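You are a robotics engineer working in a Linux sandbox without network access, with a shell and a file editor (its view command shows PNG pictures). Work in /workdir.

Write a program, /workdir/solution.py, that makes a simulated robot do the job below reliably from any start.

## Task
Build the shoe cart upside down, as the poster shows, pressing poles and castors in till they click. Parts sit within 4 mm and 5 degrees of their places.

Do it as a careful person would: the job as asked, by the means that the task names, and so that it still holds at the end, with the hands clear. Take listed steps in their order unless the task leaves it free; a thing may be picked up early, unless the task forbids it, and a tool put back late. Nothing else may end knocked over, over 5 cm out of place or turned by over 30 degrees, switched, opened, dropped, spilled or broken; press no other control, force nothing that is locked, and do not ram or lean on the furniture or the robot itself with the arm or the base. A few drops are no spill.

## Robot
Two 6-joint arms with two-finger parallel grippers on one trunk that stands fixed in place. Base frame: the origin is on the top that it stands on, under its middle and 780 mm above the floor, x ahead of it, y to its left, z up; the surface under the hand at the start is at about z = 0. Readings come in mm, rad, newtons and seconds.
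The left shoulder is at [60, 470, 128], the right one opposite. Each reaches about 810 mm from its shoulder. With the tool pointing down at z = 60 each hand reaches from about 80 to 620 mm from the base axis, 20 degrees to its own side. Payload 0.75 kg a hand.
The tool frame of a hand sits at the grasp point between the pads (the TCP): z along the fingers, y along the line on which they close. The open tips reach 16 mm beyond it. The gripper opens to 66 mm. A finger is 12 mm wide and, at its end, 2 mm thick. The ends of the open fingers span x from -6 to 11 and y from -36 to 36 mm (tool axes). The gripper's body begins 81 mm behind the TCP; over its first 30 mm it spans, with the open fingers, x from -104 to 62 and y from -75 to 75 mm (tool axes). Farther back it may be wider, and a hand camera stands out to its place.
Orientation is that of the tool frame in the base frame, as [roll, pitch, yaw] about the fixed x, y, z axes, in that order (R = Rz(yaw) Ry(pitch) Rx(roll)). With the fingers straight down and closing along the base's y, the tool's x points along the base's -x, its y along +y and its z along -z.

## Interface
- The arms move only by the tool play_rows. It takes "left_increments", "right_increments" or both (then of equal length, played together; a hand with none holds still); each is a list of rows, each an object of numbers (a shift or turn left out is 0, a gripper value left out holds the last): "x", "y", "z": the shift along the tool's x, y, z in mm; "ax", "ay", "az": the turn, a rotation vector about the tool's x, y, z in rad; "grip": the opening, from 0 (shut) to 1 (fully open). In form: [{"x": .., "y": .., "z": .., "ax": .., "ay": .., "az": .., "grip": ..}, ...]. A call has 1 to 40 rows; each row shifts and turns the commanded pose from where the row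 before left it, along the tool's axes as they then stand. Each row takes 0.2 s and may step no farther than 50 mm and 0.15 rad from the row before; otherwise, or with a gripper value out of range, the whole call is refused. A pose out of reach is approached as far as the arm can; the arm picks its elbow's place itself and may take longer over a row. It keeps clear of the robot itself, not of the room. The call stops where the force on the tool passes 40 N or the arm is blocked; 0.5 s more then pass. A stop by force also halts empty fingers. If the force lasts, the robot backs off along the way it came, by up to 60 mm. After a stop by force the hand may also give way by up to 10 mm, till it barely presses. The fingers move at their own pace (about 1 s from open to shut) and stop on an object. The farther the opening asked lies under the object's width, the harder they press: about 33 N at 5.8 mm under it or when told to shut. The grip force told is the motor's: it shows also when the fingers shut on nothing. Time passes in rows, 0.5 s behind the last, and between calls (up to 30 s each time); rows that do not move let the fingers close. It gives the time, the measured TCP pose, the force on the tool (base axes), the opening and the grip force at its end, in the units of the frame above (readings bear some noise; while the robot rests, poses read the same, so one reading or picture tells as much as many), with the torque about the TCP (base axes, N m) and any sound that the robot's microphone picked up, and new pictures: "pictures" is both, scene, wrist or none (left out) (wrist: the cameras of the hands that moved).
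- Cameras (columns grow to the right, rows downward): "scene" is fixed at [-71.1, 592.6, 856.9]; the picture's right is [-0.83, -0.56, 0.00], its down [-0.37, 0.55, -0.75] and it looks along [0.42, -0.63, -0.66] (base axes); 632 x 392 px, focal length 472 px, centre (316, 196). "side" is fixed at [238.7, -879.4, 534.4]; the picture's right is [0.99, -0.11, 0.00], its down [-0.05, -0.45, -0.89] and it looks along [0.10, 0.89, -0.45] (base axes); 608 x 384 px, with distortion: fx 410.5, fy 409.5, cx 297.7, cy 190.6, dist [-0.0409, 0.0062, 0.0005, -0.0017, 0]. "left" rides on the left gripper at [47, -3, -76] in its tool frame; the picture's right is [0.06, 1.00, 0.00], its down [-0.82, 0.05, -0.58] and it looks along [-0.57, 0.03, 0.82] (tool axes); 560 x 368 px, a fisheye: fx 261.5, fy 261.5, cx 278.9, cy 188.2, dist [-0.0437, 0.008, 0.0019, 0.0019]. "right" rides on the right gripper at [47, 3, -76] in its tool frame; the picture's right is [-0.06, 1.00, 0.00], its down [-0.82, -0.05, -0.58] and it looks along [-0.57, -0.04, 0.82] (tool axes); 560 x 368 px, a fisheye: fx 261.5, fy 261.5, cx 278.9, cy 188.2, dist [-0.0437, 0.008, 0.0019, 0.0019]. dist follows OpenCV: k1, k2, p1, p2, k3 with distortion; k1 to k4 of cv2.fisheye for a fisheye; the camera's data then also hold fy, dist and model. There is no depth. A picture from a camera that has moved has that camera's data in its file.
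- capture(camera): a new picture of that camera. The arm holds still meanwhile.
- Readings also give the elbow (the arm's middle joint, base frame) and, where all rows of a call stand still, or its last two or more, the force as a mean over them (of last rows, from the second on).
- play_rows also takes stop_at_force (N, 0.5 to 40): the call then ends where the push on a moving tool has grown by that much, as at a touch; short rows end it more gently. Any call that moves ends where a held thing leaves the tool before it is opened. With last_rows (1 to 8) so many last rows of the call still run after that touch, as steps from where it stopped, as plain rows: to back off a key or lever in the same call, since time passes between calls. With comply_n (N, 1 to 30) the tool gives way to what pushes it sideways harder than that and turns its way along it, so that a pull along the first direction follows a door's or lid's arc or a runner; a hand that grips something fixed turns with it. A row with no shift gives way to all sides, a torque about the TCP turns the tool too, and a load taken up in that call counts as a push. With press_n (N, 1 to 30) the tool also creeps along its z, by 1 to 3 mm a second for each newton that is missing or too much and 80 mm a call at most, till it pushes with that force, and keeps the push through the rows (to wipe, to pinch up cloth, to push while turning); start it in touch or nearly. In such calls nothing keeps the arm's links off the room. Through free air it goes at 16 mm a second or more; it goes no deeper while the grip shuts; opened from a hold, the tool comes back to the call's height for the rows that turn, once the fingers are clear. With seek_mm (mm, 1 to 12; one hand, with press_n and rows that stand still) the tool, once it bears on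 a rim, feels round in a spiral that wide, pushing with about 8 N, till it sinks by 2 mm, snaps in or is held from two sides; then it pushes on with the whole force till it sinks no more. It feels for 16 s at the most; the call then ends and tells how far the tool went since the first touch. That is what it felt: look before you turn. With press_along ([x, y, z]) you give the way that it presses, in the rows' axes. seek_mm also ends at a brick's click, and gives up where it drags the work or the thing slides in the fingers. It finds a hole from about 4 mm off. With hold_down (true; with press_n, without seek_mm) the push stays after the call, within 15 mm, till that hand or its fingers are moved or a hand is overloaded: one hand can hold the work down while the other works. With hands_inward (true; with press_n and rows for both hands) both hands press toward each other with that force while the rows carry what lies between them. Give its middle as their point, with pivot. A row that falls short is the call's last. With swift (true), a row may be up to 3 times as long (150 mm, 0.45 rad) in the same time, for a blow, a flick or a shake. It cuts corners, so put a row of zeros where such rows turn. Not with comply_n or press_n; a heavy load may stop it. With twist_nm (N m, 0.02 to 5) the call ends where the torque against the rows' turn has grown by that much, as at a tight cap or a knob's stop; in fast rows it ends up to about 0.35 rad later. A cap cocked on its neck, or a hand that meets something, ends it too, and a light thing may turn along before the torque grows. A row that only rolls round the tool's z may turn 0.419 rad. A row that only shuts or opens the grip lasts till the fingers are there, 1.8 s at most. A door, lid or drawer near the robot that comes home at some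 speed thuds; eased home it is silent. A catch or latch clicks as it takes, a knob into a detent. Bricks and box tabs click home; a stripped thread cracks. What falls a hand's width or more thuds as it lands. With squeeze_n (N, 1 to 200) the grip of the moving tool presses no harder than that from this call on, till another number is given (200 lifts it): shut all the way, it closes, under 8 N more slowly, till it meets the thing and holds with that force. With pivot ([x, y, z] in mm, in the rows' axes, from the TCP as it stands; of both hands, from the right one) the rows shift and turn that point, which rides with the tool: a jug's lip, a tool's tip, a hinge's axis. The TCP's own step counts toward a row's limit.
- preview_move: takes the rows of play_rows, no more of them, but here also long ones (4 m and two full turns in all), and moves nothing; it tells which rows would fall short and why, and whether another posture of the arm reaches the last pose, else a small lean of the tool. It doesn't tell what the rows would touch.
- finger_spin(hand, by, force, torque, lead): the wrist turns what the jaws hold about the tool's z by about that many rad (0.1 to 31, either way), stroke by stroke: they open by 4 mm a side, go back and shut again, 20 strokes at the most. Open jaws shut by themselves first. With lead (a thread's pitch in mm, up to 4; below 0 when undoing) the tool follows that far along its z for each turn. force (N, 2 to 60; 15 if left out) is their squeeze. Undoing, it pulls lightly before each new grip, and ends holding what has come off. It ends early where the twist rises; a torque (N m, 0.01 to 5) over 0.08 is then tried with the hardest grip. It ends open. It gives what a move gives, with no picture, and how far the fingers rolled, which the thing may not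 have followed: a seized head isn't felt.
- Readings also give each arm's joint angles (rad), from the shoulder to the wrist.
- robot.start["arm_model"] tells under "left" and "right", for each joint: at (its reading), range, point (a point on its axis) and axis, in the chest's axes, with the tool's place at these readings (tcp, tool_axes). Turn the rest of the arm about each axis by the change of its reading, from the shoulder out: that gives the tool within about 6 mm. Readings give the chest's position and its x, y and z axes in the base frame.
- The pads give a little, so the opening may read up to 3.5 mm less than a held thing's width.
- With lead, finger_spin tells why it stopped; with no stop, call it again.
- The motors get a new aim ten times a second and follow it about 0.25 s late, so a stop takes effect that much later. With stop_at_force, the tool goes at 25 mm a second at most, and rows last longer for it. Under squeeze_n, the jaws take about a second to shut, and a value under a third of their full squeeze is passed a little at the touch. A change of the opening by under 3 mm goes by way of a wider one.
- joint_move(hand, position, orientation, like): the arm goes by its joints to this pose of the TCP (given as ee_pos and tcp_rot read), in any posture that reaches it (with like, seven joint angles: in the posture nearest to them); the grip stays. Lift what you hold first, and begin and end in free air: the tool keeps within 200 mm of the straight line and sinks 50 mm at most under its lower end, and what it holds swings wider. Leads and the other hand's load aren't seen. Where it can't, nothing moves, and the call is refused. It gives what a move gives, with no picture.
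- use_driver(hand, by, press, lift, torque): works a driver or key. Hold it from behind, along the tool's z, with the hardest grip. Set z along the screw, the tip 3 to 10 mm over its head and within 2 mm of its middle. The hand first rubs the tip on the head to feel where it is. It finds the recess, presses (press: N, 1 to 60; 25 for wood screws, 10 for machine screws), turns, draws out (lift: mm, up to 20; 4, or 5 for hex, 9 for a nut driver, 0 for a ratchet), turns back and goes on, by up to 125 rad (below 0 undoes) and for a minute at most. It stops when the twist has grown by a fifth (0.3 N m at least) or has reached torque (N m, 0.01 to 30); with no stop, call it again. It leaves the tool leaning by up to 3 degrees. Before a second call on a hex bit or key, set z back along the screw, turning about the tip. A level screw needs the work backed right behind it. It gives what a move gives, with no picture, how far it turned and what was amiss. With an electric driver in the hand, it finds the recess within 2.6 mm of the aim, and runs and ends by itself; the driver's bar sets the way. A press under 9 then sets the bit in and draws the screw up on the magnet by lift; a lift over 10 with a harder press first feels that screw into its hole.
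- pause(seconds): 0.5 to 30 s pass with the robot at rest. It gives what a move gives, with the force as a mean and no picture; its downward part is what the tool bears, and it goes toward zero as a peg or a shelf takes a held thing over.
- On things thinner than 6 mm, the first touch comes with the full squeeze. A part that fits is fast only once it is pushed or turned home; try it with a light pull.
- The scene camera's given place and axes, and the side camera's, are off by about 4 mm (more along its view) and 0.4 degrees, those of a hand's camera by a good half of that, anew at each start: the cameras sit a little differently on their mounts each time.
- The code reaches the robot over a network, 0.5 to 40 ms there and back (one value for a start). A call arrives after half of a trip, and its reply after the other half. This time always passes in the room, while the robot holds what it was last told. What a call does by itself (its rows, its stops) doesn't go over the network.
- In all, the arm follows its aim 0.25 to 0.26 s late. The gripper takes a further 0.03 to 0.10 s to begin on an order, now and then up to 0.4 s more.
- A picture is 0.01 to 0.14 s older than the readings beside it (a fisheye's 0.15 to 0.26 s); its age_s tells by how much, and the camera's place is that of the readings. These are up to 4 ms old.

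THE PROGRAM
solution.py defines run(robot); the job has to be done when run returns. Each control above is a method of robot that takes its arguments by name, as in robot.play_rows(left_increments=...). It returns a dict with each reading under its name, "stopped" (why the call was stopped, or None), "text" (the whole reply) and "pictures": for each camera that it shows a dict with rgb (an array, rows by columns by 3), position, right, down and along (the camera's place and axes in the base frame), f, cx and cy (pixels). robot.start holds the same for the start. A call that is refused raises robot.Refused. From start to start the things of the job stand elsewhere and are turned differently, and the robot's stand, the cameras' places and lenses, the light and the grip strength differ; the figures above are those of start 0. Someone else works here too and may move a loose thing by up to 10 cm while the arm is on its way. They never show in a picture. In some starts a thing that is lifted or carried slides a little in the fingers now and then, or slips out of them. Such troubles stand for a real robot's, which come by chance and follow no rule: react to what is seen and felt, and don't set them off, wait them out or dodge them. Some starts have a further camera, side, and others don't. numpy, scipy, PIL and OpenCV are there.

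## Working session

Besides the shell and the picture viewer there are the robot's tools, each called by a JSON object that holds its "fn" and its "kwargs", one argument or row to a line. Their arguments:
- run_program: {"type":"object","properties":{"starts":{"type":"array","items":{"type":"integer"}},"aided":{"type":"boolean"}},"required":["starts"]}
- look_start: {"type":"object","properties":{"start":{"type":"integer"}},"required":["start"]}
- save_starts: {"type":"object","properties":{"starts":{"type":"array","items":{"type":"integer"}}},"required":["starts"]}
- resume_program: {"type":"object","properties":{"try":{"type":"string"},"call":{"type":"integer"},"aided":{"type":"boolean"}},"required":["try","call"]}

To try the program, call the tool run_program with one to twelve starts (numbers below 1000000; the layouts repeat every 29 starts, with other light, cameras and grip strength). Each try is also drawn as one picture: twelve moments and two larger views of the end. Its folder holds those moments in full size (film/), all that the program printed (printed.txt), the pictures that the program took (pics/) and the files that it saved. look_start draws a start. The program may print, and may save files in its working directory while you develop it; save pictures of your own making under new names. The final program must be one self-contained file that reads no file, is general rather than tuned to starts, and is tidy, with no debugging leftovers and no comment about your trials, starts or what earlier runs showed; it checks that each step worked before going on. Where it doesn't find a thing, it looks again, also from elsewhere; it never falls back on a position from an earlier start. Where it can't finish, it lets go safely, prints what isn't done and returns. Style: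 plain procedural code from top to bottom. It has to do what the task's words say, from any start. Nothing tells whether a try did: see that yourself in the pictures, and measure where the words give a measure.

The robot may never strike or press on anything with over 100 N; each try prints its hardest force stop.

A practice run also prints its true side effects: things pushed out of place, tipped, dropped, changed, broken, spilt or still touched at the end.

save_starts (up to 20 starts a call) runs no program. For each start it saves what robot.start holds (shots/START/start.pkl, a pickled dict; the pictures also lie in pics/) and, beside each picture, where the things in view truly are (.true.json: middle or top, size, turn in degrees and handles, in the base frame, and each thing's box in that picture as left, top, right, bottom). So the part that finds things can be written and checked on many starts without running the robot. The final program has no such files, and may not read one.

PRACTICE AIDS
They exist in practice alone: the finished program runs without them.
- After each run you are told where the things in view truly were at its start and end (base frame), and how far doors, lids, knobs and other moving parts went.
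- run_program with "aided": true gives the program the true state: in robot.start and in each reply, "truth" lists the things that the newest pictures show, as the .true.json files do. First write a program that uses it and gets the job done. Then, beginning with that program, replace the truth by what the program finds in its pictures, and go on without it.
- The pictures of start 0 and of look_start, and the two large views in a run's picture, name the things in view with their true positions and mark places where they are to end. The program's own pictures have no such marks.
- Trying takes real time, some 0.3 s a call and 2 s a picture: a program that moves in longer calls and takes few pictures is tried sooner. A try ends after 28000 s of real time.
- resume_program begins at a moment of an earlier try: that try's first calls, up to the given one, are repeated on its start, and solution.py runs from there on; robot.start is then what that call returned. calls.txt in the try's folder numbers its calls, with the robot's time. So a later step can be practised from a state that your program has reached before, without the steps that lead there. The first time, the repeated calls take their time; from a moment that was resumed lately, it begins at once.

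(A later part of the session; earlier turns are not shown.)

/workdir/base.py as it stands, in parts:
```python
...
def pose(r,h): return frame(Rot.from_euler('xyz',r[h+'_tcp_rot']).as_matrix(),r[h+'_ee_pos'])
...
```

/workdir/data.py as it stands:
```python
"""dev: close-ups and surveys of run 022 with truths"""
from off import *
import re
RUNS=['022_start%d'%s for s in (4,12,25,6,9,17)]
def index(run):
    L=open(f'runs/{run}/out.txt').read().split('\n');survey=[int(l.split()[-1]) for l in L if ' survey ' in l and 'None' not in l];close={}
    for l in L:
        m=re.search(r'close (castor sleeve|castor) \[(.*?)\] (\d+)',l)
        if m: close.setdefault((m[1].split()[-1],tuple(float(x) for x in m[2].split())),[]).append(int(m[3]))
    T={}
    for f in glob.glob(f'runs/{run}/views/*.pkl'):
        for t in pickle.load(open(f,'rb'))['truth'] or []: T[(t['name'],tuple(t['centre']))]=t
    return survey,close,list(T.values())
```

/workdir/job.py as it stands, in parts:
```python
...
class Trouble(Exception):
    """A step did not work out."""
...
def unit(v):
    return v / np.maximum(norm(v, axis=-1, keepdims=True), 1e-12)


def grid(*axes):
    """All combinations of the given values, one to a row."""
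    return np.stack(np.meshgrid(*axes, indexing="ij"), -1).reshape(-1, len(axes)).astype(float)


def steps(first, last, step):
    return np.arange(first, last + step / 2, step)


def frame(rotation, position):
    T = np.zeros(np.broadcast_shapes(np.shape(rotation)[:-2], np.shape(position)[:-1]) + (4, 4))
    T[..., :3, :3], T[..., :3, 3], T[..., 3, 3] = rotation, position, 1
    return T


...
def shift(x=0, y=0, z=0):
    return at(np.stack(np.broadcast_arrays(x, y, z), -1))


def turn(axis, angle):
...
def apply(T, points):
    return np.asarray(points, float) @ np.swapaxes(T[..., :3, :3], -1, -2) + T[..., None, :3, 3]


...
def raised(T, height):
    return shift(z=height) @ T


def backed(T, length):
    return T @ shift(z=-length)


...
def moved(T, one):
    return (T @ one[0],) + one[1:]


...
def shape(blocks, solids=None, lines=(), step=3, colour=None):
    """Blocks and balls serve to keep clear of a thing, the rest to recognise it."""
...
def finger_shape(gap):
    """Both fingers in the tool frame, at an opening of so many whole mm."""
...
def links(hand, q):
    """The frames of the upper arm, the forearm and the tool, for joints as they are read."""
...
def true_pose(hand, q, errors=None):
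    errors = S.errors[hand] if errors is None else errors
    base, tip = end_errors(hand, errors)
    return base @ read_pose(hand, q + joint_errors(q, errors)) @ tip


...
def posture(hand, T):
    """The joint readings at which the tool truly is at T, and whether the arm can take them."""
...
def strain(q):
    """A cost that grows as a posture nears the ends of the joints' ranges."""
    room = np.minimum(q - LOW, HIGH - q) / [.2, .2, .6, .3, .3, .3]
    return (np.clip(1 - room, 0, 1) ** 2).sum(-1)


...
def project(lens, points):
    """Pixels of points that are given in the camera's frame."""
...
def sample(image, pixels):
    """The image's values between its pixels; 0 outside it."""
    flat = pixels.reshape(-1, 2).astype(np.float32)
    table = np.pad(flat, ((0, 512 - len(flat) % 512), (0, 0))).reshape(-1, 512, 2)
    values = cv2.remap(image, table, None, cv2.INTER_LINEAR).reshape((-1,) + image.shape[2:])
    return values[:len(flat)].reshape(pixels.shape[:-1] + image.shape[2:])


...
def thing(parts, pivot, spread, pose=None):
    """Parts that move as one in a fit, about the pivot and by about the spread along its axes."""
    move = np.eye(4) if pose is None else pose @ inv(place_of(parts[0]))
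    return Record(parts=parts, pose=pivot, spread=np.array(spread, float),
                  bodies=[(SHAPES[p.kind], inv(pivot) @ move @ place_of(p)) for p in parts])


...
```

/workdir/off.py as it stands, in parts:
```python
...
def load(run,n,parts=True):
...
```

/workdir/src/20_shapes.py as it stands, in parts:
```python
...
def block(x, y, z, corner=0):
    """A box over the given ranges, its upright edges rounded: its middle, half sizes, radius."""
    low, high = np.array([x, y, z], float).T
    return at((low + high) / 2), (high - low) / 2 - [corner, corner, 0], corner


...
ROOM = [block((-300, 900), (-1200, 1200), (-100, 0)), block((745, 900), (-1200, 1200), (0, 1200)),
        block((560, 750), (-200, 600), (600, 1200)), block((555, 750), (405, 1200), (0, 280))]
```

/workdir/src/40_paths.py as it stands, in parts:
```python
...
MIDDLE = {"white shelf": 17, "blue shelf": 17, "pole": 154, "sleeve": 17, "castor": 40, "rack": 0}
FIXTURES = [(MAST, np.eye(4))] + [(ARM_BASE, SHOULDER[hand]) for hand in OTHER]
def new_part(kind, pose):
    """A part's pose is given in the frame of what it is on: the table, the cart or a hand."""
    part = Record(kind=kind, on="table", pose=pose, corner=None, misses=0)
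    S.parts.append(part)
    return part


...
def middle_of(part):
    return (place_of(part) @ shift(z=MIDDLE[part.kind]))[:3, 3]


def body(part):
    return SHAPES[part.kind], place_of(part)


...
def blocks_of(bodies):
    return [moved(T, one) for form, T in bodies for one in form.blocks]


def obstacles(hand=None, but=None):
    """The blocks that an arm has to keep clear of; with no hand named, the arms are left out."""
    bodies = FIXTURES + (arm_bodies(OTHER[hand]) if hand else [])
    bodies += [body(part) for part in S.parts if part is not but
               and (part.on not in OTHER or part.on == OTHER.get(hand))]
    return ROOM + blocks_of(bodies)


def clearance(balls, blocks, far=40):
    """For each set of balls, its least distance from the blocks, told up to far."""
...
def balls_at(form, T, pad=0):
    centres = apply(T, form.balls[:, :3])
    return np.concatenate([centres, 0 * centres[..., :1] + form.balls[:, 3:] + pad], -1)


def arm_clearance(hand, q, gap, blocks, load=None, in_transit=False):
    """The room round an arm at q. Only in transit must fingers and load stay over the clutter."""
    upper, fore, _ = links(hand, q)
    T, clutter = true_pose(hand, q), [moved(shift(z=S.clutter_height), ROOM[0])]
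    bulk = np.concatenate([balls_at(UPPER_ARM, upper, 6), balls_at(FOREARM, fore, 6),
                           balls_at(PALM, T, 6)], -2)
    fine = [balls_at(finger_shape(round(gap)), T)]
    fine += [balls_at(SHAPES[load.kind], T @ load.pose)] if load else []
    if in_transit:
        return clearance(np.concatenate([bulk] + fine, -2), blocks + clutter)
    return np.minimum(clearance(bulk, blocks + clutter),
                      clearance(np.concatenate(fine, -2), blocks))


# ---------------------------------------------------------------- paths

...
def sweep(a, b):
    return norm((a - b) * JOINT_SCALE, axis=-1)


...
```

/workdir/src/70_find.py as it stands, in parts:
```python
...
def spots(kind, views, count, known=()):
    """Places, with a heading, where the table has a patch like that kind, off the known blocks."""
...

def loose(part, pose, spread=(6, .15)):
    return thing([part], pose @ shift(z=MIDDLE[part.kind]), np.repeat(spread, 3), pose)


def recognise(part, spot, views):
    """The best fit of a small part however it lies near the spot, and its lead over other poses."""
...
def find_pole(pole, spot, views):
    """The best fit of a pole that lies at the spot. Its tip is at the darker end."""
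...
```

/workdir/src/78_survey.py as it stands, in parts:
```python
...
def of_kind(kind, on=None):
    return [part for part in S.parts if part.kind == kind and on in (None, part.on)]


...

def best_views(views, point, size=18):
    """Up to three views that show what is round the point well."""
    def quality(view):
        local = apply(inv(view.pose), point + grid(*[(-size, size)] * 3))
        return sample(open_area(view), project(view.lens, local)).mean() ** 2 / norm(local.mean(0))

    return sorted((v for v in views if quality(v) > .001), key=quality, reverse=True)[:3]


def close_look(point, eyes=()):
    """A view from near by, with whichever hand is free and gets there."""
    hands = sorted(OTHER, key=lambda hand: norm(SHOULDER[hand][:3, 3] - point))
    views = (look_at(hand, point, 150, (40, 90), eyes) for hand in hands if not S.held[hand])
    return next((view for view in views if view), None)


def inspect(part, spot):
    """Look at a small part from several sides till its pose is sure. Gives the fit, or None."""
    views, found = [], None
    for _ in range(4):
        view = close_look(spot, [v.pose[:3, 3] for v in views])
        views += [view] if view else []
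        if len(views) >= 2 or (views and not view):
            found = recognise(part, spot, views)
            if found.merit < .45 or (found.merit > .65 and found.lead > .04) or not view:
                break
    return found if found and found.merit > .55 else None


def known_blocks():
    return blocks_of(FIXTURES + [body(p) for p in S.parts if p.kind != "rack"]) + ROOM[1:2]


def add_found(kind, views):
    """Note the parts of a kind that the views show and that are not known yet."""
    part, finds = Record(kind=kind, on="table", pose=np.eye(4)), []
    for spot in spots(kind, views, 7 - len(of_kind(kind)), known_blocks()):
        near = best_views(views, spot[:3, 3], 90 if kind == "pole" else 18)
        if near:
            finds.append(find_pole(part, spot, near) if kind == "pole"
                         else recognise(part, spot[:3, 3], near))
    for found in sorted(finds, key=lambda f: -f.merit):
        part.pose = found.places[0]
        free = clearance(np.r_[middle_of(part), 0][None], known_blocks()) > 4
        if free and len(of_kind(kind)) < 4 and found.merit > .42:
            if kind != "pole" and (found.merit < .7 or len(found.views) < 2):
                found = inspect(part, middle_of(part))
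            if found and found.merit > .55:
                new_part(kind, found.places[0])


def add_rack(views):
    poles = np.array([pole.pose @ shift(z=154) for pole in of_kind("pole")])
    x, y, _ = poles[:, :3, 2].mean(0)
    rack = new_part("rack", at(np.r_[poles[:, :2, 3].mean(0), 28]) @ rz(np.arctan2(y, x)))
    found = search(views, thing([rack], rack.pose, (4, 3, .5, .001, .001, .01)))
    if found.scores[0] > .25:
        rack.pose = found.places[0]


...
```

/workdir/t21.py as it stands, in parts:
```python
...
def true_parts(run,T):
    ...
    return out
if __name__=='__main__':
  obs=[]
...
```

```bash
cd /workdir; python - <<'E'
p='src/78_survey.py';s=open(p).read()
s=s.replace('''        near = best_views(views, spot[:3, 3], 90 if kind == "pole" else 18)
        if near:
            finds.append(find_pole(part, spot, near) if kind == "pole"
''','''        near = best_views(views, spot[:3, 3])
        if near:
            finds.append(find_pole(part, spot, views) if kind == "pole"
''')
s=s.replace('''def best_views(views, point, size=18):''','''def best_views(views, point):''').replace("grid(*[(-size, size)] * 3)","grid(*[(-18, 18)] * 3)")
a=s.index('def inspect');b=s.index('def add_found')
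s=s[:a]+'''def known_blocks(but=None):
    bodies = [body(p) for p in S.parts if p.kind != "rack" and p is not but]
    return blocks_of(FIXTURES + bodies) + ROOM[1:2]


def inspect(part):
    """Look at a small part from several sides till its pose is sure. Gives the fit, or None."""
    point, views, found = (part.pose @ DRUMS[part.kind][1])[:3, 3], [], None
    for _ in range(4):
        view = close_look(point, [v.pose[:3, 3] for v in views])
        views += [view] if view else []
        if len(views) >= 2 or (views and not view):
            near = [T[:3, 3] for T in spots(part.kind, views, 3, known_blocks(part))
                    if 8 < norm(T[:3, 3] - point) < 50]
            found = max((recognise(part, p, views) for p in [point] + near[:1]), key=lambda f: f.merit)
            if found.merit < .45 or (found.merit > .65 and found.lead > .04) or not view:
                break
    return found if found and found.merit > .55 else None


'''+s[b:]
a=s.index('    for found in sorted(finds');b=s.index('def add_rack')
s=s[:a]+'''    for found in sorted(finds, key=lambda f: -f.merit):
        part.pose = found.places[0]
        if len(of_kind(kind)) < 4 and found.merit > .42 and is_free(part):
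            doubtful = kind != "pole" and (found.merit < .7 or len(found.views) < 2)
            found = inspect(part) if doubtful else found
            part.pose = found.places[0] if found else part.pose
            if found and found.merit > .55 and is_free(part):
                new_part(kind, part.pose).inspected = doubtful


'''+s[b:]
s=s.replace('''def add_found(''','''def is_free(part):
    """Whether the part's middle lies outside all other things that are known."""
    return clearance(np.r_[middle_of(part), 0][None], known_blocks(part)) > 4


def add_found(''')
open(p,'w').write(s)
p='src/40_paths.py';s=open(p).read()
s=s.replace("corner=None, misses=0)","corner=None, inspected=False, misses=0)")
a=s.index('def arm_clearance');b=s.index('# ---------------------------------------------------------------- paths')
s=s[:a]+'''def forearm_clearance(hand, q, kind, pose):
    """The room between the forearm and a part that its hand holds at that pose."""
    _, fore, T = links(hand, q)
    return clearance(balls_at(SHAPES[kind], inv(fore) @ T @ pose), FOREARM.blocks)


def arm_clearance(hand, q, gap, blocks, load=None, in_transit=False):
    """The room round an arm at q. Only in transit must fingers and load stay over the clutter."""
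    upper, fore, _ = links(hand, q)
    T, clutter = true_pose(hand, q), [moved(shift(z=S.clutter_height), ROOM[0])]
    bulk = [balls_at(UPPER_ARM, upper, 6), balls_at(FOREARM, fore, 6), balls_at(PALM, T, 6)]
    fine = [balls_at(finger_shape(round(gap)), T)]
    fine += [balls_at(SHAPES[load.kind], T @ load.pose)] if load else []
    room = np.minimum(clearance(np.concatenate(bulk, -2), blocks + clutter),
                      clearance(np.concatenate(fine, -2), blocks + clutter * in_transit))
    return np.minimum(room, forearm_clearance(hand, q, load.kind, load.pose)) if load else room


'''+s[b:]
open(p,'w').write(s)
p='src/70_find.py';s=open(p).read()
s=s.replace('''def loose(part, pose, spread=(6, .15)):
    return thing([part], pose @ shift(z=MIDDLE[part.kind]), np.repeat(spread, 3), pose)
''','''def loose(part, pose, slack=6, turn=.15):
    """A part that may lie off the pose every way."""
    spread = {"pole": (slack, slack, 2 * slack, turn / 3, turn / 3, 1e-4),
              "sleeve": (slack, slack, slack, turn, turn, 1e-4)}.get(part.kind, np.repeat([slack, turn], 3))
    return thing([part], pose @ shift(z=MIDDLE[part.kind]), spread, pose)
''')
open(p,'w').write(s)
E
cat > src/80_grips.py <<'E'
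# ---------------------------------------------------------------- ways to hold a part

def grips(kind, centres, angles, depth, width, cost=0, firm=True):
    """Tool poses in a part's frame. A centre's y is the line of closing, its z the way of approach.

    The centre lies depth beyond the TCP. Only a firm grip serves to fit the part.
    """
    poses = [C @ ry(angle * DEG) @ rz(flip) @ shift(x=-3, z=-depth)
             for C, angle, flip in product(np.reshape(centres, (-1, 4, 4)), angles, (0, np.pi))]
    return [Record(pose=T, width=width, cost=cost, firm=firm) for T in poses
            if clearance(balls_at(SHAPES[kind], inv(T)), PALM.blocks) > 10]


def across(heights):
    return shift(z=heights) @ ry(90 * DEG)


def round_wheels(angles):
    return AXLE @ rz((np.array(angles) - 90) * DEG)


GRIPS = {
    "pole": (grips("pole", across(140), (-40, -20, 0, 20, 40), 4, 16)
             + grips("pole", across([105, 175]), (-40, -20, 0, 20, 40), 4, 16, .6)
             + grips("pole", across(140), (-20, 0, 20), 11, 16, 1.2)),
    "sleeve": (grips("sleeve", across(17), (0, 30, 60), 8, 22)
               + grips("sleeve", across(26), (-30, 0, 30, 45, 60), 8, 22, .2)
               + grips("sleeve", across(26), (75, 90), 6, 22, .2)
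               + grips("sleeve", shift(z=17) @ rx(90 * DEG), (0,), 9, 34, 1, False)),
    "castor": (grips("castor", shift(3, 0, 46), steps(60, 200, 20), 3, 35)
               + grips("castor", shift(11.7, 0, 46), steps(-150, 30, 30), 1, 35, 2, False)
               + grips("castor", round_wheels([-50, -25, 0]), steps(0, 330, 30), 6, 43, .3))}
SPINS, END_OVER_END = rz(steps(0, 345, 15) * DEG), shift(z=34) @ rx(np.pi)
# The turns that leave a part as it was, and those that it may be fitted with.
ALIKE = {"pole": SPINS, "sleeve": np.vstack([SPINS, SPINS @ END_OVER_END]), "castor": SPINS[:1]}
FITTING = {**ALIKE, "castor": SPINS}
# How high in the cart each part's lower end sits, and how far it slides to get there.
SEAT = {"pole": 8, "blue shelf": 268, "sleeve": 302, "castor": 321}
ENTRY = {"pole": 26, "blue shelf": 48, "sleeve": 14, "castor": 15}
SPARE = 16  # by how much the fingers open wider than the part


def column(records, name):
    return np.array([vars(record)[name] for record in records])


def present_grip(part):
    return Record(pose=inv(part.pose), width=part.grip.width, cost=0, firm=part.grip.firm)


def seat_of(kind, corner):
    return S.white.pose @ shift(*SOCKETS[corner], SEAT[kind])


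def tightness(room):
    return np.where(room > -1.5, 2.5 * np.clip(1 - room / 8, 0, None) ** 2, np.inf)


def way_costs(hand, kind, some_grips, stations, blocks):
    """By grip and turn, the cost of passing through tool poses given by station, grip and turn."""
    q, possible = posture(hand, np.array(stations))
    possible = possible.all(0) & (sweep(q, q[0]).max(0) < 300)
    costs, widths = np.full(possible.shape, np.inf), column(some_grips, "width")
    holds = inv(column(some_grips, "pose"))
    for width in np.unique(widths[possible.any(1)]):
        i, j = np.nonzero(possible & (widths == width)[:, None])
        room = np.minimum(arm_clearance(hand, q[:, i, j], width + SPARE, blocks),
                          forearm_clearance(hand, q[:, i, j], kind, holds[i]) - 10)
        costs[i, j] = strain(q[:, i, j]).max(0) + tightness(room.min(0))
    return costs + column(some_grips, "cost")[:, None]


def picking_costs(hand, part):
    T = part.pose @ ALIKE[part.kind] @ column(GRIPS[part.kind], "pose")[:, None]
    stations = [T, backed(T, 25), backed(T, 60), raised(T, 45)]
    costs = way_costs(hand, part.kind, GRIPS[part.kind], stations, obstacles(but=part))
    return costs + .5 * (1 + T[..., 2, 2])


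def fitting_costs(hand, kind, some_grips, corner):
    """Grips are the better the more plainly the hand's own camera sees the part meet its seat."""
    seat = seat_of(kind, corner)
    T = seat @ FITTING[kind] @ column(some_grips, "pose")[:, None]
    costs = way_costs(hand, kind, some_grips, [T, backed(T, 45), raised(T, ENTRY[kind] + 30)], obstacles())
    cameras, (lens, usable) = T @ S.mount[hand], S.blank[hand]
    seen = sample(usable, project(lens, apply(inv(cameras), [seat[:3, 3]])))[..., 0]
    dip = np.arcsin(unit(cameras[..., :3, 3] - seat[:3, 3])[..., 2]) / DEG
    costs += 2 * (1 - seen) + ((dip - 38) / 40) ** 2
    return np.where(column(some_grips, "firm")[:, None], costs, np.inf)


def taking_costs(kind, held):
    """By grip and turn, how tightly the other hand's fingers pass those that hold the part."""
    T = inv(held.pose) @ ALIKE[kind] @ column(GRIPS[kind], "pose")[:, None]
    costs, widths = np.full(T.shape[:2], np.inf), column(GRIPS[kind], "width")
    for width in np.unique(widths):
        some = (T[..., 2, 2] < .05) & (widths == width)[:, None]
        if some.any():
            room = np.min([clearance(balls_at(finger_shape(width + mine), backed(T[some], back)),
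                                     finger_shape(held.width + its).blocks, 14)
                           for mine, back, its in ((0, 0, 0), (0, 0, SPARE), (SPARE, 0, 0), (SPARE, 15, 0))], 0)
            costs[some] = np.where(room > 4.5, ((14 - room) / 6) ** 2 + 1.5 * (1 + T[some][:, 2, 2]) ** 2, np.inf)
    return costs + column(GRIPS[kind], "cost")[:, None] + 2.5


@lru_cache(None)
def taking_table(kind):
    return np.array([taking_costs(kind, held).min(1) for held in GRIPS[kind]])


def finishing_costs(kind, corner):
    """By hand and grip, the cost of getting a held part fitted, with up to three hand-overs."""
    costs = {hand: fitting_costs(hand, kind, GRIPS[kind], corner).min(1) for hand in OTHER}
    for _ in range(3):
        costs = {hand: np.minimum(costs[hand], (taking_table(kind) + costs[OTHER[hand]]).min(1))
                 for hand in OTHER}
    return costs


def best_pick(kind, onward):
    """The part, hand and grip that come cheapest, given the costs of going on with each grip."""
    choices = []
    for part, hand in product(of_kind(kind, "table"), OTHER):
        costs = picking_costs(hand, part) + onward[hand][:, None]
        costs += part.misses * (1 + S.random.random(costs.shape))
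        i, j = np.unravel_index(costs.argmin(), costs.shape)
        choices.append((costs[i, j], part, hand, GRIPS[kind][i], ALIKE[kind][j]))
    cost, part, hand, grip, turn_alike = min(choices, key=lambda c: c[0], default=[np.inf] * 5)
    if cost == np.inf:
        raise Trouble(f"no {kind} can be picked up")
    part.pose = part.pose @ turn_alike
    return part, hand, grip


E
cat > t27.py <<'E'
from data import *
import t21,sys
def cart(kind):
    S.blue.on='cart';S.blue.pose=shift(z=268)
    for k in ('pole','sleeve'):
        if k==kind: break
        for p,c in zip(of_kind(k),range(4)): p.on='cart';p.pose=shift(*SOCKETS[c],SEAT[k])
def describe(g): 
    c=(g.pose@shift(x=3))[:3,3];return 'w%d at%s z%s'%(g.width,c.round(),g.pose[:3,2].round(1))
if __name__=='__main__':
  print({k:len(v) for k,v in GRIPS.items()},len(finger_shape(30).balls),len(PALM.balls))
  for k in GRIPS:
    t=time.time();M=taking_table(k);print(k,time.time()-t,np.isfinite(M).mean(),np.isfinite(M).any(1).mean(),M.min())
  for run in RUNS[:5]:
    sv,close,T=index(run);TP=t21.true_parts(run,T);load(run,3);bl=S.blank['left'];v=load(run,sv[0]);S.blank['left']=bl
    for k,p,c,m in TP:
        if 'shelf' not in k: new_part(k,p)
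    poles=np.array([pole.pose @ shift(z=154) for pole in of_kind("pole")]);x,y,_=poles[:, :3, 2].mean(0);new_part("rack", at(np.r_[poles[:, :2, 3].mean(0), 28]) @ rz(np.arctan2(y, x)))
    print(run,S.white.pose[:2,3].round())
    for kind in GRIPS:
        if kind!='pole': cart(kind)
        for corner in (0,2,1,3):
            t=time.time();on=finishing_costs(kind,corner);direct={h:fitting_costs(h,kind,GRIPS[kind],corner).min(1) for h in OTHER}
            try: part,hand,g=best_pick(kind,on)
            except Trouble as e: print('  ',kind,corner,e,[(middle_of(p).round(),p.pose[2,:3].round(2)) for p in of_kind(kind,'table')]);continue
            i=[x is g for x in GRIPS[kind]].index(True)
            print('  ',kind,corner,hand,middle_of(part).round(),part.pose[2,:3].round(1),describe(g),'pick %.1f on %.1f direct %.1f  %.1fs'%(picking_costs(hand,part)[i,0],on[hand][i],direct[hand][i],time.time()-t))
            part.on='cart';part.pose=shift(*SOCKETS[corner],SEAT[kind])
E
python t27.py
```

```text
{'pole': 32, 'sleeve': 22, 'castor': 102} 56 30
pole 0.49915552139282227 0.552734375 1.0 2.5
sleeve 0.5685482025146484 0.24586776859504134 0.8181818181818182 3.168088138103485
castor 0.5439391136169434 0.08189158016147635 0.9215686274509803 2.551928222603623Traceback (most recent call last):
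  File "/workdir/t27.py", line 15, in <module>
    sv,close,T=index(run);TP=t21.true_parts(run,T);load(run,3);bl=S.blank['left'];v=load(run,sv[0]);S.blank['left']=bl
                                                                  ~~~~~~~^^^^^^^^
KeyError: 'left'
```

```bash
cd /workdir; sed -i "s/load(run,3);bl=S.blank\['left'\]/load(run,6);bl=S.blank['left']/" t27.py; python t27.py
```

```text
{'pole': 32, 'sleeve': 22, 'castor': 102} 56 30
pole 0.5102453231811523 0.552734375 1.0 2.5
sleeve 0.5500874519348145 0.24586776859504134 0.8181818181818182 3.168088138103485
castor 0.5655827522277832 0.08189158016147635 0.9215686274509803 2.551928222603623
022_start4 [380. 114.]
   pole 0 right [ 385. -174.   28.] [-1. -0.  0.] w16 at[ -4.   0. 105.] z[1. 0. 0.] pick 0.6 on 3.4 direct inf  0.3s
   pole 2 right [ 385. -214.   28.] [-1. -0.  0.] w16 at[ -4.   0. 141.] z[ 0.9  0.  -0.3] pick 0.3 on 0.9 direct 0.9  0.3s
   pole 1 right [ 385. -254.   28.] [-1. -0.  0.] w16 at[ -4.   0. 141.] z[ 0.9  0.  -0.3] pick 0.3 on 0.8 direct 0.8  0.2s
   pole 3 right [ 385. -294.   28.] [-1. -0.  0.] w16 at[ -4.   0. 141.] z[ 0.9  0.  -0.3] pick 0.3 on 0.8 direct 0.8  0.2s
   sleeve 0 left [ 308. -133.   25.] [0. 0. 1.] w22 at[-6.  0. 32.] z[ 0.7  0.  -0.7] pick 1.2 on 0.3 direct 0.3  0.4s
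   sleeve 2 right [ 381. -136.   25.] [0. 0. 1.] w22 at[-4.  0. 33.] z[ 0.5  0.  -0.9] pick 0.3 on 3.8 direct inf  0.4s
   sleeve 1 right [ 594. -137.   17.] [0. 0. 1.] w22 at[-4.  0. 33.] z[ 0.5  0.  -0.9] pick 0.3 on 11.3 direct inf  0.3s
   sleeve 3 no sleeve can be picked up [(array([210., -25.,  11.]), array([0., 1., 0.]))]
   castor 0 right [ 487. -133.   37.] [-0.8 -0.   0.6] w35 at[ 0.  0. 45.] z[1.  0.  0.2] pick 0.2 on 3.6 direct inf  0.2s
   castor 2 right [ 158. -100.   27.] [-0.8 -0.   0.7] w35 at[ 0.  0. 47.] z[ 1.   0.  -0.2] pick 0.1 on 3.9 direct inf  0.2s
   castor 1 no castor can be picked up [(array([521., -22.,  21.]), array([ 0.25, -0.96, -0.16])), (array([596., -24.,  18.]), array([ 0.  ,  1.  , -0.04]))]
   castor 3 no castor can be picked up [(array([521., -22.,  21.]), array([ 0.25, -0.96, -0.16])), (array([596., -24.,  18.]), array([ 0.  ,  1.  , -0.04]))]
022_start12 [385.   8.]
   pole 0 right [ 337. -245.   28.] [-1. -0.  0.] w16 at[ -4.   0. 141.] z[ 0.9  0.  -0.3] pick 0.3 on 1.9 direct 1.9  0.3s
   pole 2 right [ 340. -285.   28.] [-1. -0.  0.] w16 at[ -4.   0. 141.] z[ 0.9  0.  -0.3] pick 0.4 on 0.9 direct 0.9  0.3s
   pole 1 right [ 342. -325.   28.] [-1. -0.  0.] w16 at[ -4.   0. 141.] z[ 0.9  0.  -0.3] pick 0.8 on 0.8 direct 0.8  0.2s
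   pole 3 right [ 345. -364.   28.] [-1. -0.  0.] w16 at[ -4.   0. 141.] z[ 0.9  0.  -0.3] pick 1.0 on 0.8 direct 0.8  0.2s
   sleeve 0 right [ 377. -195.   25.] [0. 0. 1.] w22 at[-4.  0. 33.] z[ 0.5  0.  -0.9] pick 0.3 on 4.5 direct inf  0.4s
   sleeve 2 right [ 548. -220.   11.] [-1. -0.  0.] w22 at[-8.  0. 17.] z[1. 0. 0.] pick 1.5 on 1.1 direct 1.1  0.4s
   sleeve 1 right [ 424. -186.   25.] [0. 0. 1.] w22 at[-4.  0. 33.] z[ 0.5  0.  -0.9] pick 0.3 on 8.5 direct inf  0.3s
   sleeve 3 right [ 245. -214.   25.] [0. 0. 1.] w22 at[-4.  0. 24.] z[ 0.5  0.  -0.9] pick 0.4 on 0.0 direct 0.0  0.3s
   castor 0 right [ 602. -149.   27.] [-0.7 -0.   0.7] w35 at[ 0.  0. 47.] z[ 1.   0.  -0.2] pick 0.4 on 4.4 direct inf  0.2s
   castor 2 right [ 542. -162.   18.] [0. 1. 0.] w43 at[14.  5. 48.] z[-0.4 -0.9 -0.3] pick 0.6 on 0.4 direct 0.4  0.3s
   castor 1 right [ 205. -153.   53.] [-0. -0.  1.] w43 at[13. -5. 49.] z[-0.2  0.9 -0.5] pick 2.5 on 1.0 direct 1.0  0.1s
   castor 3 right [ 290. -148.   53.] [-0.1 -0.   1. ] w43 at[14. -3. 51.] z[-0.4  0.5 -0.8] pick 0.9 on 0.4 direct 0.4  0.3s
022_start25 [381.  52.]
   pole 0 right [ 385. -223.   28.] [-1. -0.  0.] w16 at[ -4.   0. 105.] z[1. 0. 0.] pick 0.6 on 3.4 direct inf  0.3s
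   pole 2 right [ 385. -263.   28.] [-1. -0.  0.] w16 at[ -4.   0. 141.] z[ 0.9  0.  -0.3] pick 0.3 on 0.8 direct 0.8  0.3s
   pole 1 right [ 385. -303.   28.] [-1. -0.  0.] w16 at[ -4.   0. 141.] z[ 0.9  0.  -0.3] pick 0.4 on 0.8 direct 0.8  0.2s
   pole 3 right [ 385. -343.   28.] [-1. -0.  0.] w16 at[ -4.   0. 141.] z[ 0.9  0.  -0.3] pick 0.6 on 0.8 direct 0.8  0.2s
   sleeve 0 left [152. -89.  11.] [-1.  0. -0.] w22 at[-8.  0. 26.] z[1. 0. 0.] pick 2.0 on 0.6 direct 0.6  0.4s
   sleeve 2 right [ 389. -170.   25.] [0. 0. 1.] w22 at[-4.  0. 33.] z[ 0.5  0.  -0.9] pick 0.3 on 3.8 direct inf  0.4s
   sleeve 1 right [ 581. -242.   17.] [0. 0. 1.] w22 at[-4.  0. 33.] z[ 0.5  0.  -0.9] pick 0.3 on 8.6 direct inf  0.2s
   sleeve 3 right [ 441. -164.   25.] [0. 0. 1.] w22 at[-4.  0. 33.] z[ 0.5  0.  -0.9] pick 1.4 on 0.2 direct 0.2  0.3s
   castor 0 right [ 588. -176.   28.] [-0.8  0.   0.6] w35 at[ 0.  0. 47.] z[ 1.   0.  -0.2] pick 0.1 on 4.4 direct inf  0.2s
   castor 2 right [ 471. -195.   26.] [ 0. -1. -0.] w43 at[12. -6. 46.] z[-0.  1. -0.] pick 0.4 on 0.3 direct 0.3  0.2s
   castor 1 right [ 173. -139.   18.] [ 0. -1. -0.] w43 at[12. -6. 46.] z[-0.  1. -0.] pick 3.5 on 0.4 direct 0.4  0.1s
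   castor 3 no castor can be picked up [(array([ 734., -131.,   27.]), array([-0.03,  0.03, -1.  ]))]
022_start6 [386.  -0.]
   pole 0 right [ 385. -273.   28.] [-1. -0.  0.] w16 at[ -4.   0. 141.] z[ 0.9  0.  -0.3] pick 0.5 on 1.5 direct 1.5  0.3s
   pole 2 right [ 385. -313.   28.] [-1. -0.  0.] w16 at[ -4.   0. 141.] z[ 0.9  0.  -0.3] pick 0.7 on 0.8 direct 0.8  0.3s
   pole 1 right [ 385. -353.   28.] [-1. -0.  0.] w16 at[ -4.   0. 141.] z[ 0.9  0.  -0.3] pick 1.2 on 0.8 direct 0.8  0.2s
   pole 3 right [ 385. -393.   28.] [-1. -0.  0.] w16 at[ -4.   0. 140.] z[1. 0. 0.] pick 0.0 on 2.1 direct 2.1  0.2s
   sleeve 0 right [ 504. -212.   25.] [0. 0. 1.] w22 at[-4.  0. 33.] z[ 0.5  0.  -0.9] pick 0.3 on 4.8 direct inf  0.4s
   sleeve 2 right [ 181. -150.   11.] [-1.  0. -0.] w22 at[-8.  0. 26.] z[1. 0. 0.] pick 1.6 on 0.2 direct 0.2  0.4s
   sleeve 1 right [ 434. -223.   25.] [0. 0. 1.] w22 at[-4.  0. 33.] z[ 0.5  0.  -0.9] pick 0.3 on 8.3 direct inf  0.2s
   sleeve 3 right [ 620. -152.   17.] [0. 0. 1.] w22 at[-4.  0. 24.] z[ 0.5  0.  -0.9] pick 0.2 on 0.0 direct 0.0  0.2s
   castor 0 right [ 452. -173.   51.] [ 0.1 -0.   1. ] w43 at[14.  0. 52.] z[-0.4 -0.  -0.9] pick 0.3 on 3.2 direct inf  0.2s
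   castor 2 right [ 259. -173.   52.] [-0. -0.  1.] w35 at[ 0.  0. 48.] z[ 0.9  0.  -0.5] pick 1.9 on 0.2 direct 0.2  0.3s
   castor 1 right [ 344. -173.   53.] [-0.1  0.   1. ] w43 at[12. -5. 49.] z[ 0.   0.9 -0.5] pick 3.5 on 0.7 direct 0.7  0.1s
   castor 3 no castor can be picked up [(array([ 680., -126.,   29.]), array([-0.85, -0.02,  0.53]))]
022_start9 [384.   2.]
   pole 0 right [ 385. -273.   28.] [-1. -0.  0.] w16 at[ -4.   0. 141.] z[ 0.9  0.  -0.3] pick 0.3 on 1.5 direct 1.5  0.3s
   pole 2 right [ 385. -313.   28.] [-1. -0.  0.] w16 at[ -4.   0. 141.] z[ 0.9  0.  -0.3] pick 0.4 on 0.8 direct 0.8  0.3s
   pole 1 right [ 385. -353.   28.] [-1. -0.  0.] w16 at[ -4.   0. 141.] z[ 0.9  0.  -0.3] pick 0.7 on 0.8 direct 0.8  0.2s
   pole 3 right [ 385. -393.   28.] [-1. -0.  0.] w16 at[ -4.   0. 141.] z[ 0.9  0.  -0.3] pick 1.0 on 0.8 direct 0.8  0.2s
   sleeve 0 right [ 350. -215.   25.] [0. 0. 1.] w22 at[-4.  0. 33.] z[ 0.5  0.  -0.9] pick 0.3 on 4.8 direct inf  0.4s
   sleeve 2 right [ 174. -214.   11.] [-1. -0.  0.] w22 at[-8.  0. 26.] z[1. 0. 0.] pick 1.6 on 0.2 direct 0.2  0.4s
   sleeve 1 right [ 608. -123.   17.] [0. 0. 1.] w22 at[-4.  0. 33.] z[ 0.5  0.  -0.9] pick 0.4 on 8.3 direct inf  0.2s
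   sleeve 3 right [ 436. -147.   25.] [0. 0. 1.] w22 at[-6.  0. 32.] z[ 0.7  0.  -0.7] pick 1.0 on 0.2 direct 0.2  0.3s
   castor 0 right [ 344. -173.   53.] [-0.  0.  1.] w43 at[14.  0. 52.] z[-0.4 -0.  -0.9] pick 0.6 on 3.2 direct inf  0.2s
   castor 2 right [ 278. -212.   46.] [-0.4  0.   0.9] w35 at[ 0.  0. 48.] z[ 0.9  0.  -0.5] pick 0.2 on 0.2 direct 0.2  0.3s
   castor 1 right [ 621. -218.   27.] [-0.7 -0.   0.7] w35 at[ 0.  0. 47.] z[ 1.   0.  -0.2] pick 0.3 on 0.5 direct 0.5  0.1s
   castor 3 right [ 463. -224.   35.] [-0.8  0.   0.7] w35 at[ 0.  0. 48.] z[ 0.9  0.  -0.5] pick 0.4 on 0.1 direct 0.1  0.3s
```

```bash
cd /workdir; cat tab.py | head -30; python - <<'E'
import json,glob,numpy as np,collections
D=collections.defaultdict(list)
for s in range(29):
    seen={}
    for f in glob.glob(f'shots/{s}/pics/*.true.json'):
        d=json.load(open(f));d=d if isinstance(d,list) else d.get('things',d)
        for t in d: seen[(t['name'],tuple(t.get('centre',t.get('top',[]))))]=t
    for (n,c),t in seen.items(): D[n].append((s,c,t.get('size'),t.get('yaw'),t.get('tilt')))
for n,L in D.items():
    c=np.array([x[1] for x in L]);print(n,len(L),L[0][2],c.min(0),c.max(0))
print([ (x[0],x[1]) for x in D['cart wheel pair'] if x[1][0]>600 or x[1][0]<170])
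E
```

```text
import json,glob,sys,pickle
def things(s):
    T={}
    for f in glob.glob(f'shots/{s}/pics/*.true.json'):
        for t in json.load(open(f))['things']:
            T[(t['name'],tuple(t['centre']))]=t
    return sorted(T.values(),key=lambda t:(t['name'],t['centre']))
if __name__=='__main__':
  for s in range(0,30):
    T=things(s)
    d=pickle.load(open(f'shots/{s}/start.pkl','rb'))
    print('==',s,list(d['pictures']), d['chest position'], d['arm_model']['left']['point'][1])
    for nm in ['white cart shelf','blue cart shelf','cart pole','castor sleeve','castor']:
        print('  ',nm[:8].ljust(8),' | '.join('%d,%d,%d y%d t%d'%(*t['centre'],t['yaw'],t['tilt']) for t in T if t['name']==nm))
white cart shelf 29 [360.0, 230.0, 34.0] [333.   5.  17.] [385. 113.  21.]
blue cart shelf 29 [360.0, 230.0, 34.0] [335. 270.  17.] [455. 320.  38.]
castor sleeve 116 [23.0, 22.0, 34.0] [ 127. -324.   11.] [644.  84.  25.]
cart pole 116 [16.0, 16.0, 308.0] [ 320. -394.   28.] [ 396. -165.   28.]
castor 116 [35.0, 46.0, 47.0] [ 145. -299.    8.] [724.  -6.  44.]
lid of the brown polish 5 [79.0, 77.0, 10.0] [ 280. -480.   16.] [ 280. -480.   16.]
sponge 21 None [240. 500.  16.] [290. 600.  16.]
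first cart wheel pair 11 None [ 182. -219.   18.] [ 358. -104.   59.]
second cart wheel pair 7 None [ 262. -216.   31.] [356. -66.  59.]
cart parts board 3 [275.0, 350.0, 28.0] [ 371. -270.   14.] [ 385. -170.   14.]
spray bottle trigger 8 None [566. 462. 225.] [616. 513. 225.]
lid of the black polish 2 [79.0, 77.0, 10.0] [ 280. -530.   16.] [ 280. -530.   16.]
third cart wheel pair 1 None [ 288. -114.   50.] [ 288. -114.   50.]
[]
```

```bash
cd /workdir; python - <<'E'
p='src/40_paths.py';s=open(p).read()
s=s.replace('''    T, clutter = true_pose(hand, q), [moved(shift(z=S.clutter_height), ROOM[0])]
''','''    T = true_pose(hand, q)
    clutter = [moved(shift(z=S.clutter_height if in_transit else 18), ROOM[0])] + SIDE_CLUTTER
''')
open(p,'w').write(s)
p='src/20_shapes.py';s=open(p).read()
s=s.rstrip()+'''
SIDE_CLUTTER = [block((150, 750), (-1200, -420), (0, 50)), block((150, 750), (460, 1200), (0, 50))]


'''
open(p,'w').write(s)
p='src/80_grips.py';s=open(p).read()
s=s.replace('''        room = np.minimum(arm_clearance(hand, q[:, i, j], width + SPARE, blocks),
                          forearm_clearance(hand, q[:, i, j], kind, holds[i]) - 10)
        costs[i, j] = strain(q[:, i, j]).max(0) + tightness(room.min(0))
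''','''        wide, narrow = (tightness(arm_clearance(hand, q[:, i, j], width + spare, blocks).min(0))
                        for spare in (SPARE, SPARE / 2))
        own = tightness(forearm_clearance(hand, q[:, i, j], kind, holds[i]).min(0) - 10)
        costs[i, j] = strain(q[:, i, j]).max(0) + np.minimum(wide, narrow + 1) + own
''')
s=s.replace('(0, 30, 60), 8, 22)','(0, 20, 40, 60), 8, 22)').replace('(-30, 0, 30, 45, 60), 8, 22, .2)','(-30, -15, 0, 15, 25, 35, 45, 60), 8, 22, .2)')
open(p,'w').write(s)
E
python t27.py | grep -v pole | cut -c1-150
```

```text
sleeve 1.025421142578125 0.21 0.7333333333333333 3.168088138103485
castor 0.5345048904418945 0.08189158016147635 0.9215686274509803 2.551928222603623
022_start4 [380. 114.]
   sleeve 0 left [ 308. -133.   25.] [0. 0. 1.] w22 at[-7.  0. 31.] z[ 0.8  0.  -0.6] pick 0.5 on 0.4 direct 0.4  1.2s
   sleeve 2 right [ 381. -136.   25.] [0. 0. 1.] w22 at[-4.  0. 33.] z[ 0.5  0.  -0.9] pick 0.3 on 3.8 direct inf  1.0s
   sleeve 1 right [210. -25.  11.] [-1.  0. -0.] w22 at[-8.  0. 20.] z[ 0.9  0.  -0.3] pick 1.9 on 0.5 direct 0.5  0.8s
   sleeve 3 right [ 594. -137.   17.] [0. 0. 1.] w22 at[-4.  0. 24.] z[ 0.5  0.  -0.9] pick 0.1 on 0.3 direct 0.3  0.6s
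   castor 0 right [ 487. -133.   37.] [-0.8 -0.   0.6] w35 at[ 0.  0. 45.] z[1.  0.  0.2] pick 0.1 on 3.6 direct inf  0.4s
   castor 2 right [ 158. -100.   27.] [-0.8 -0.   0.7] w35 at[ 0.  0. 45.] z[1.  0.  0.2] pick 1.7 on 2.1 direct 2.1  0.4s
   castor 1 no castor can be picked up [(array([521., -22.,  21.]), array([ 0.25, -0.96, -0.16])), (array([596., -24.,  18.]), array([ 0.  ,  1.  , -0
   castor 3 no castor can be picked up [(array([521., -22.,  21.]), array([ 0.25, -0.96, -0.16])), (array([596., -24.,  18.]), array([ 0.  ,  1.  , -0
022_start12 [385.   8.]
   sleeve 0 right [ 377. -195.   25.] [0. 0. 1.] w22 at[-4.  0. 33.] z[ 0.5  0.  -0.9] pick 0.3 on 4.4 direct inf  1.1s
   sleeve 2 right [ 424. -186.   25.] [0. 0. 1.] w22 at[-6.  0. 22.] z[ 0.8  0.  -0.6] pick 0.2 on 0.7 direct 0.7  1.0s
   sleeve 1 right [ 548. -220.   11.] [-1. -0.  0.] w22 at[-8.  0. 17.] z[1. 0. 0.] pick 1.5 on 0.0 direct 0.0  0.6s
   sleeve 3 right [ 245. -214.   25.] [0. 0. 1.] w22 at[-4.  0. 24.] z[ 0.5  0.  -0.9] pick 0.4 on 0.0 direct 0.0  0.8s
   castor 0 right [ 602. -149.   27.] [-0.7 -0.   0.7] w35 at[ 0.  0. 47.] z[ 1.   0.  -0.2] pick 0.3 on 4.4 direct inf  0.3s
   castor 2 right [ 205. -153.   53.] [-0. -0.  1.] w35 at[ 0.  0. 48.] z[ 0.9  0.  -0.5] pick 0.2 on 0.6 direct 0.6  0.6s
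   castor 1 right [ 542. -162.   18.] [0. 1. 0.] w43 at[14.  5. 48.] z[-0.4 -0.9 -0.3] pick 0.6 on 0.5 direct 0.5  0.2s
   castor 3 right [ 290. -148.   53.] [-0.1 -0.   1. ] w43 at[12. -5. 49.] z[ 0.   0.9 -0.5] pick 0.6 on 0.3 direct 0.3  0.6s
022_start25 [381.  52.]
   sleeve 0 left [152. -89.  11.] [-1.  0. -0.] w22 at[-8.  0. 26.] z[1. 0. 0.] pick 2.0 on 0.6 direct 0.6  1.1s
   sleeve 2 right [ 389. -170.   25.] [0. 0. 1.] w22 at[-4.  0. 33.] z[ 0.5  0.  -0.9] pick 0.3 on 3.8 direct inf  0.9s
   sleeve 1 right [ 581. -242.   17.] [0. 0. 1.] w22 at[-4.  0. 33.] z[ 0.5  0.  -0.9] pick 0.3 on 8.6 direct inf  0.6s
   sleeve 3 right [ 441. -164.   25.] [0. 0. 1.] w22 at[-4.  0. 33.] z[ 0.5  0.  -0.9] pick 1.4 on 0.2 direct 0.2  0.7s
   castor 0 right [ 588. -176.   28.] [-0.8  0.   0.6] w35 at[ 0.  0. 45.] z[1.  0.  0.2] pick 0.2 on 3.9 direct inf  0.3s
   castor 2 right [ 471. -195.   26.] [ 0. -1. -0.] w43 at[12. -6. 46.] z[-0.  1. -0.] pick 0.4 on 0.3 direct 0.3  0.4s
   castor 1 right [ 173. -139.   18.] [ 0. -1. -0.] w43 at[12. -6. 46.] z[-0.  1. -0.] pick 3.5 on 0.4 direct 0.4  0.2s
   castor 3 no castor can be picked up [(array([ 734., -131.,   27.]), array([-0.03,  0.03, -1.  ]))]
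022_start6 [386.  -0.]
   sleeve 0 right [ 504. -212.   25.] [0. 0. 1.] w22 at[-4.  0. 33.] z[ 0.5  0.  -0.9] pick 0.3 on 4.6 direct inf  1.0s
   sleeve 2 right [ 434. -223.   25.] [0. 0. 1.] w22 at[-6.  0. 22.] z[ 0.8  0.  -0.6] pick 0.2 on 0.3 direct 0.3  1.1s
   sleeve 1 right [ 620. -152.   17.] [0. 0. 1.] w22 at[-6.  0. 22.] z[ 0.8  0.  -0.6] pick 0.5 on 0.6 direct 0.6  0.6s
   sleeve 3 right [ 181. -150.   11.] [-1.  0. -0.] w22 at[-8.  0. 17.] z[1. 0. 0.] pick 1.4 on 0.0 direct 0.0  0.9s
   castor 0 right [ 452. -173.   51.] [ 0.1 -0.   1. ] w43 at[14.  0. 52.] z[-0.4 -0.  -0.9] pick 0.3 on 3.2 direct inf  0.3s
   castor 2 right [ 259. -173.   52.] [-0. -0.  1.] w35 at[ 0.  0. 48.] z[ 0.9  0.  -0.5] pick 0.3 on 0.2 direct 0.2  0.5s
   castor 1 right [ 344. -173.   53.] [-0.1  0.   1. ] w43 at[13. -5. 49.] z[-0.2  0.9 -0.5] pick 0.7 on 0.5 direct 0.5  0.2s
   castor 3 no castor can be picked up [(array([ 680., -126.,   29.]), array([-0.85, -0.02,  0.53]))]
022_start9 [384.   2.]
   sleeve 0 right [ 350. -215.   25.] [0. 0. 1.] w22 at[-4.  0. 33.] z[ 0.5  0.  -0.9] pick 0.3 on 4.6 direct inf  1.2s
   sleeve 2 right [ 608. -123.   17.] [0. 0. 1.] w22 at[-6.  0. 32.] z[ 0.7  0.  -0.7] pick 0.3 on 0.9 direct 0.9  1.0s
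   sleeve 1 right [ 174. -214.   11.] [-1. -0.  0.] w22 at[-8.  0. 17.] z[1. 0. 0.] pick 1.4 on 0.0 direct 0.0  0.8s
   sleeve 3 right [ 436. -147.   25.] [0. 0. 1.] w22 at[-6.  0. 32.] z[ 0.7  0.  -0.7] pick 1.0 on 0.2 direct 0.2  0.8s
   castor 0 right [ 344. -173.   53.] [-0.  0.  1.] w43 at[14.  0. 52.] z[-0.4 -0.  -0.9] pick 0.6 on 3.2 direct inf  0.3s
   castor 2 right [ 278. -212.   46.] [-0.4  0.   0.9] w35 at[ 0.  0. 48.] z[ 0.9  0.  -0.5] pick 0.2 on 0.2 direct 0.2  0.6s
   castor 1 right [ 621. -218.   27.] [-0.7 -0.   0.7] w35 at[ 0.  0. 47.] z[ 1.   0.  -0.2] pick 0.2 on 0.2 direct 0.2  0.2s
   castor 3 right [ 463. -224.   35.] [-0.8  0.   0.7] w35 at[ 0.  0. 48.] z[ 0.9  0.  -0.5] pick 0.4 on 0.1 direct 0.1  0.5s
```

```bash
cd /workdir; python - <<'E'
p='src/80_grips.py';s=open(p).read()
s=s.replace('''               + grips("castor", round_wheels([-50, -25, 0]), steps(0, 330, 30), 6, 43, .3))}''','''               + grips("castor", round_wheels([-45, -30, -15, 0]), steps(0, 340, 20), 6, 43, .3)
               + grips("castor", round_wheels([-75, -60, 15]), steps(0, 340, 20), 6, 43, 1.2, False)
               + grips("castor", rz(steps(0, 330, 30) * DEG) @ across(9), (0, -30, -60), 10, 8, 1.5, False))}''')
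s=s.replace("steps(60, 200, 20), 3, 35)","steps(40, 200, 20), 3, 35)")
open(p,'w').write(s)
E
cat > t28.py <<'E'
from t27 import *
for run in (RUNS[0],RUNS[2],RUNS[3]):
    sv,close,T=index(run);TP=t21.true_parts(run,T);load(run,6);bl=S.blank['left'];v=load(run,sv[0]);S.blank['left']=bl
    for k,p,c,m in TP:
        if 'shelf' not in k: new_part(k,p)
    cart('castor');on=finishing_costs('castor',1);G=GRIPS['castor']
    for part in of_kind('castor'):
        c=picking_costs('right',part)[:,0];Tt=part.pose@column(G,'pose');ok=posture('right',Tt)[1]
        print(run,middle_of(part).round(),part.pose[:3,2].round(2),'reach',ok.sum(),'feasible',np.isfinite(c).sum(),'with onward',np.isfinite(c+on['right']).sum(),(c+on['right']).min())
        if not np.isfinite(c+on['right']).any():
            for i in np.flatnonzero(ok)[:400]:
                st=np.array([Tt[i], backed(Tt[i], 25), backed(Tt[i], 60), raised(Tt[i], 45)]);q,p=posture('right',st)
                r=arm_clearance('right',q,G[i].width+8,obstacles(but=part))
                if r.min()>-8: print('     ',describe(G[i]),Tt[i][:3,2].round(1),p,r,on['right'][i])
E
python t28.py | cut -c1-170
```

```text
022_start4 [ 487. -133.   37.] [0.83 0.02 0.56] reach 127 feasible 14 with onward 14 0.2967910047539179
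022_start4 [ 158. -100.   27.] [-0.74 -0.14  0.66] reach 176 feasible 9 with onward 9 0.7330951609827723
022_start4 [521. -22.  21.] [ 0.88  0.45 -0.16] reach 61 feasible 4 with onward 4 5.1806392846117175
022_start4 [596. -24.  18.] [ 0.65  0.76 -0.04] reach 41 feasible 3 with onward 3 7.334599023669829
022_start25 [ 471. -195.   26.] [-0.94  0.34 -0.01] reach 156 feasible 58 with onward 58 0.6592004221185581
022_start25 [ 173. -139.   18.] [-0.29  0.96 -0.02] reach 161 feasible 40 with onward 40 0.8239192507404989
022_start25 [ 734. -131.   27.] [ 0.04  0.02 -1.  ] reach 7 feasible 2 with onward 2 9.534272858233475
022_start25 [ 588. -176.   28.] [0.2  0.74 0.64] reach 93 feasible 4 with onward 4 0.4279693820068351
022_start6 [ 452. -173.   51.] [ 0.09 -0.    1.  ] reach 149 feasible 32 with onward 32 1.1398654360132892
022_start6 [ 344. -173.   53.] [ 0.05 -0.01  1.  ] reach 161 feasible 32 with onward 32 0.9874563916033523
022_start6 [ 259. -173.   52.] [0.03 0.02 1.  ] reach 160 feasible 29 with onward 29 0.7859088568710755
022_start6 [ 680. -126.   29.] [0.81 0.24 0.53] reach 36 feasible 2 with onward 2 10.789396138678836
```

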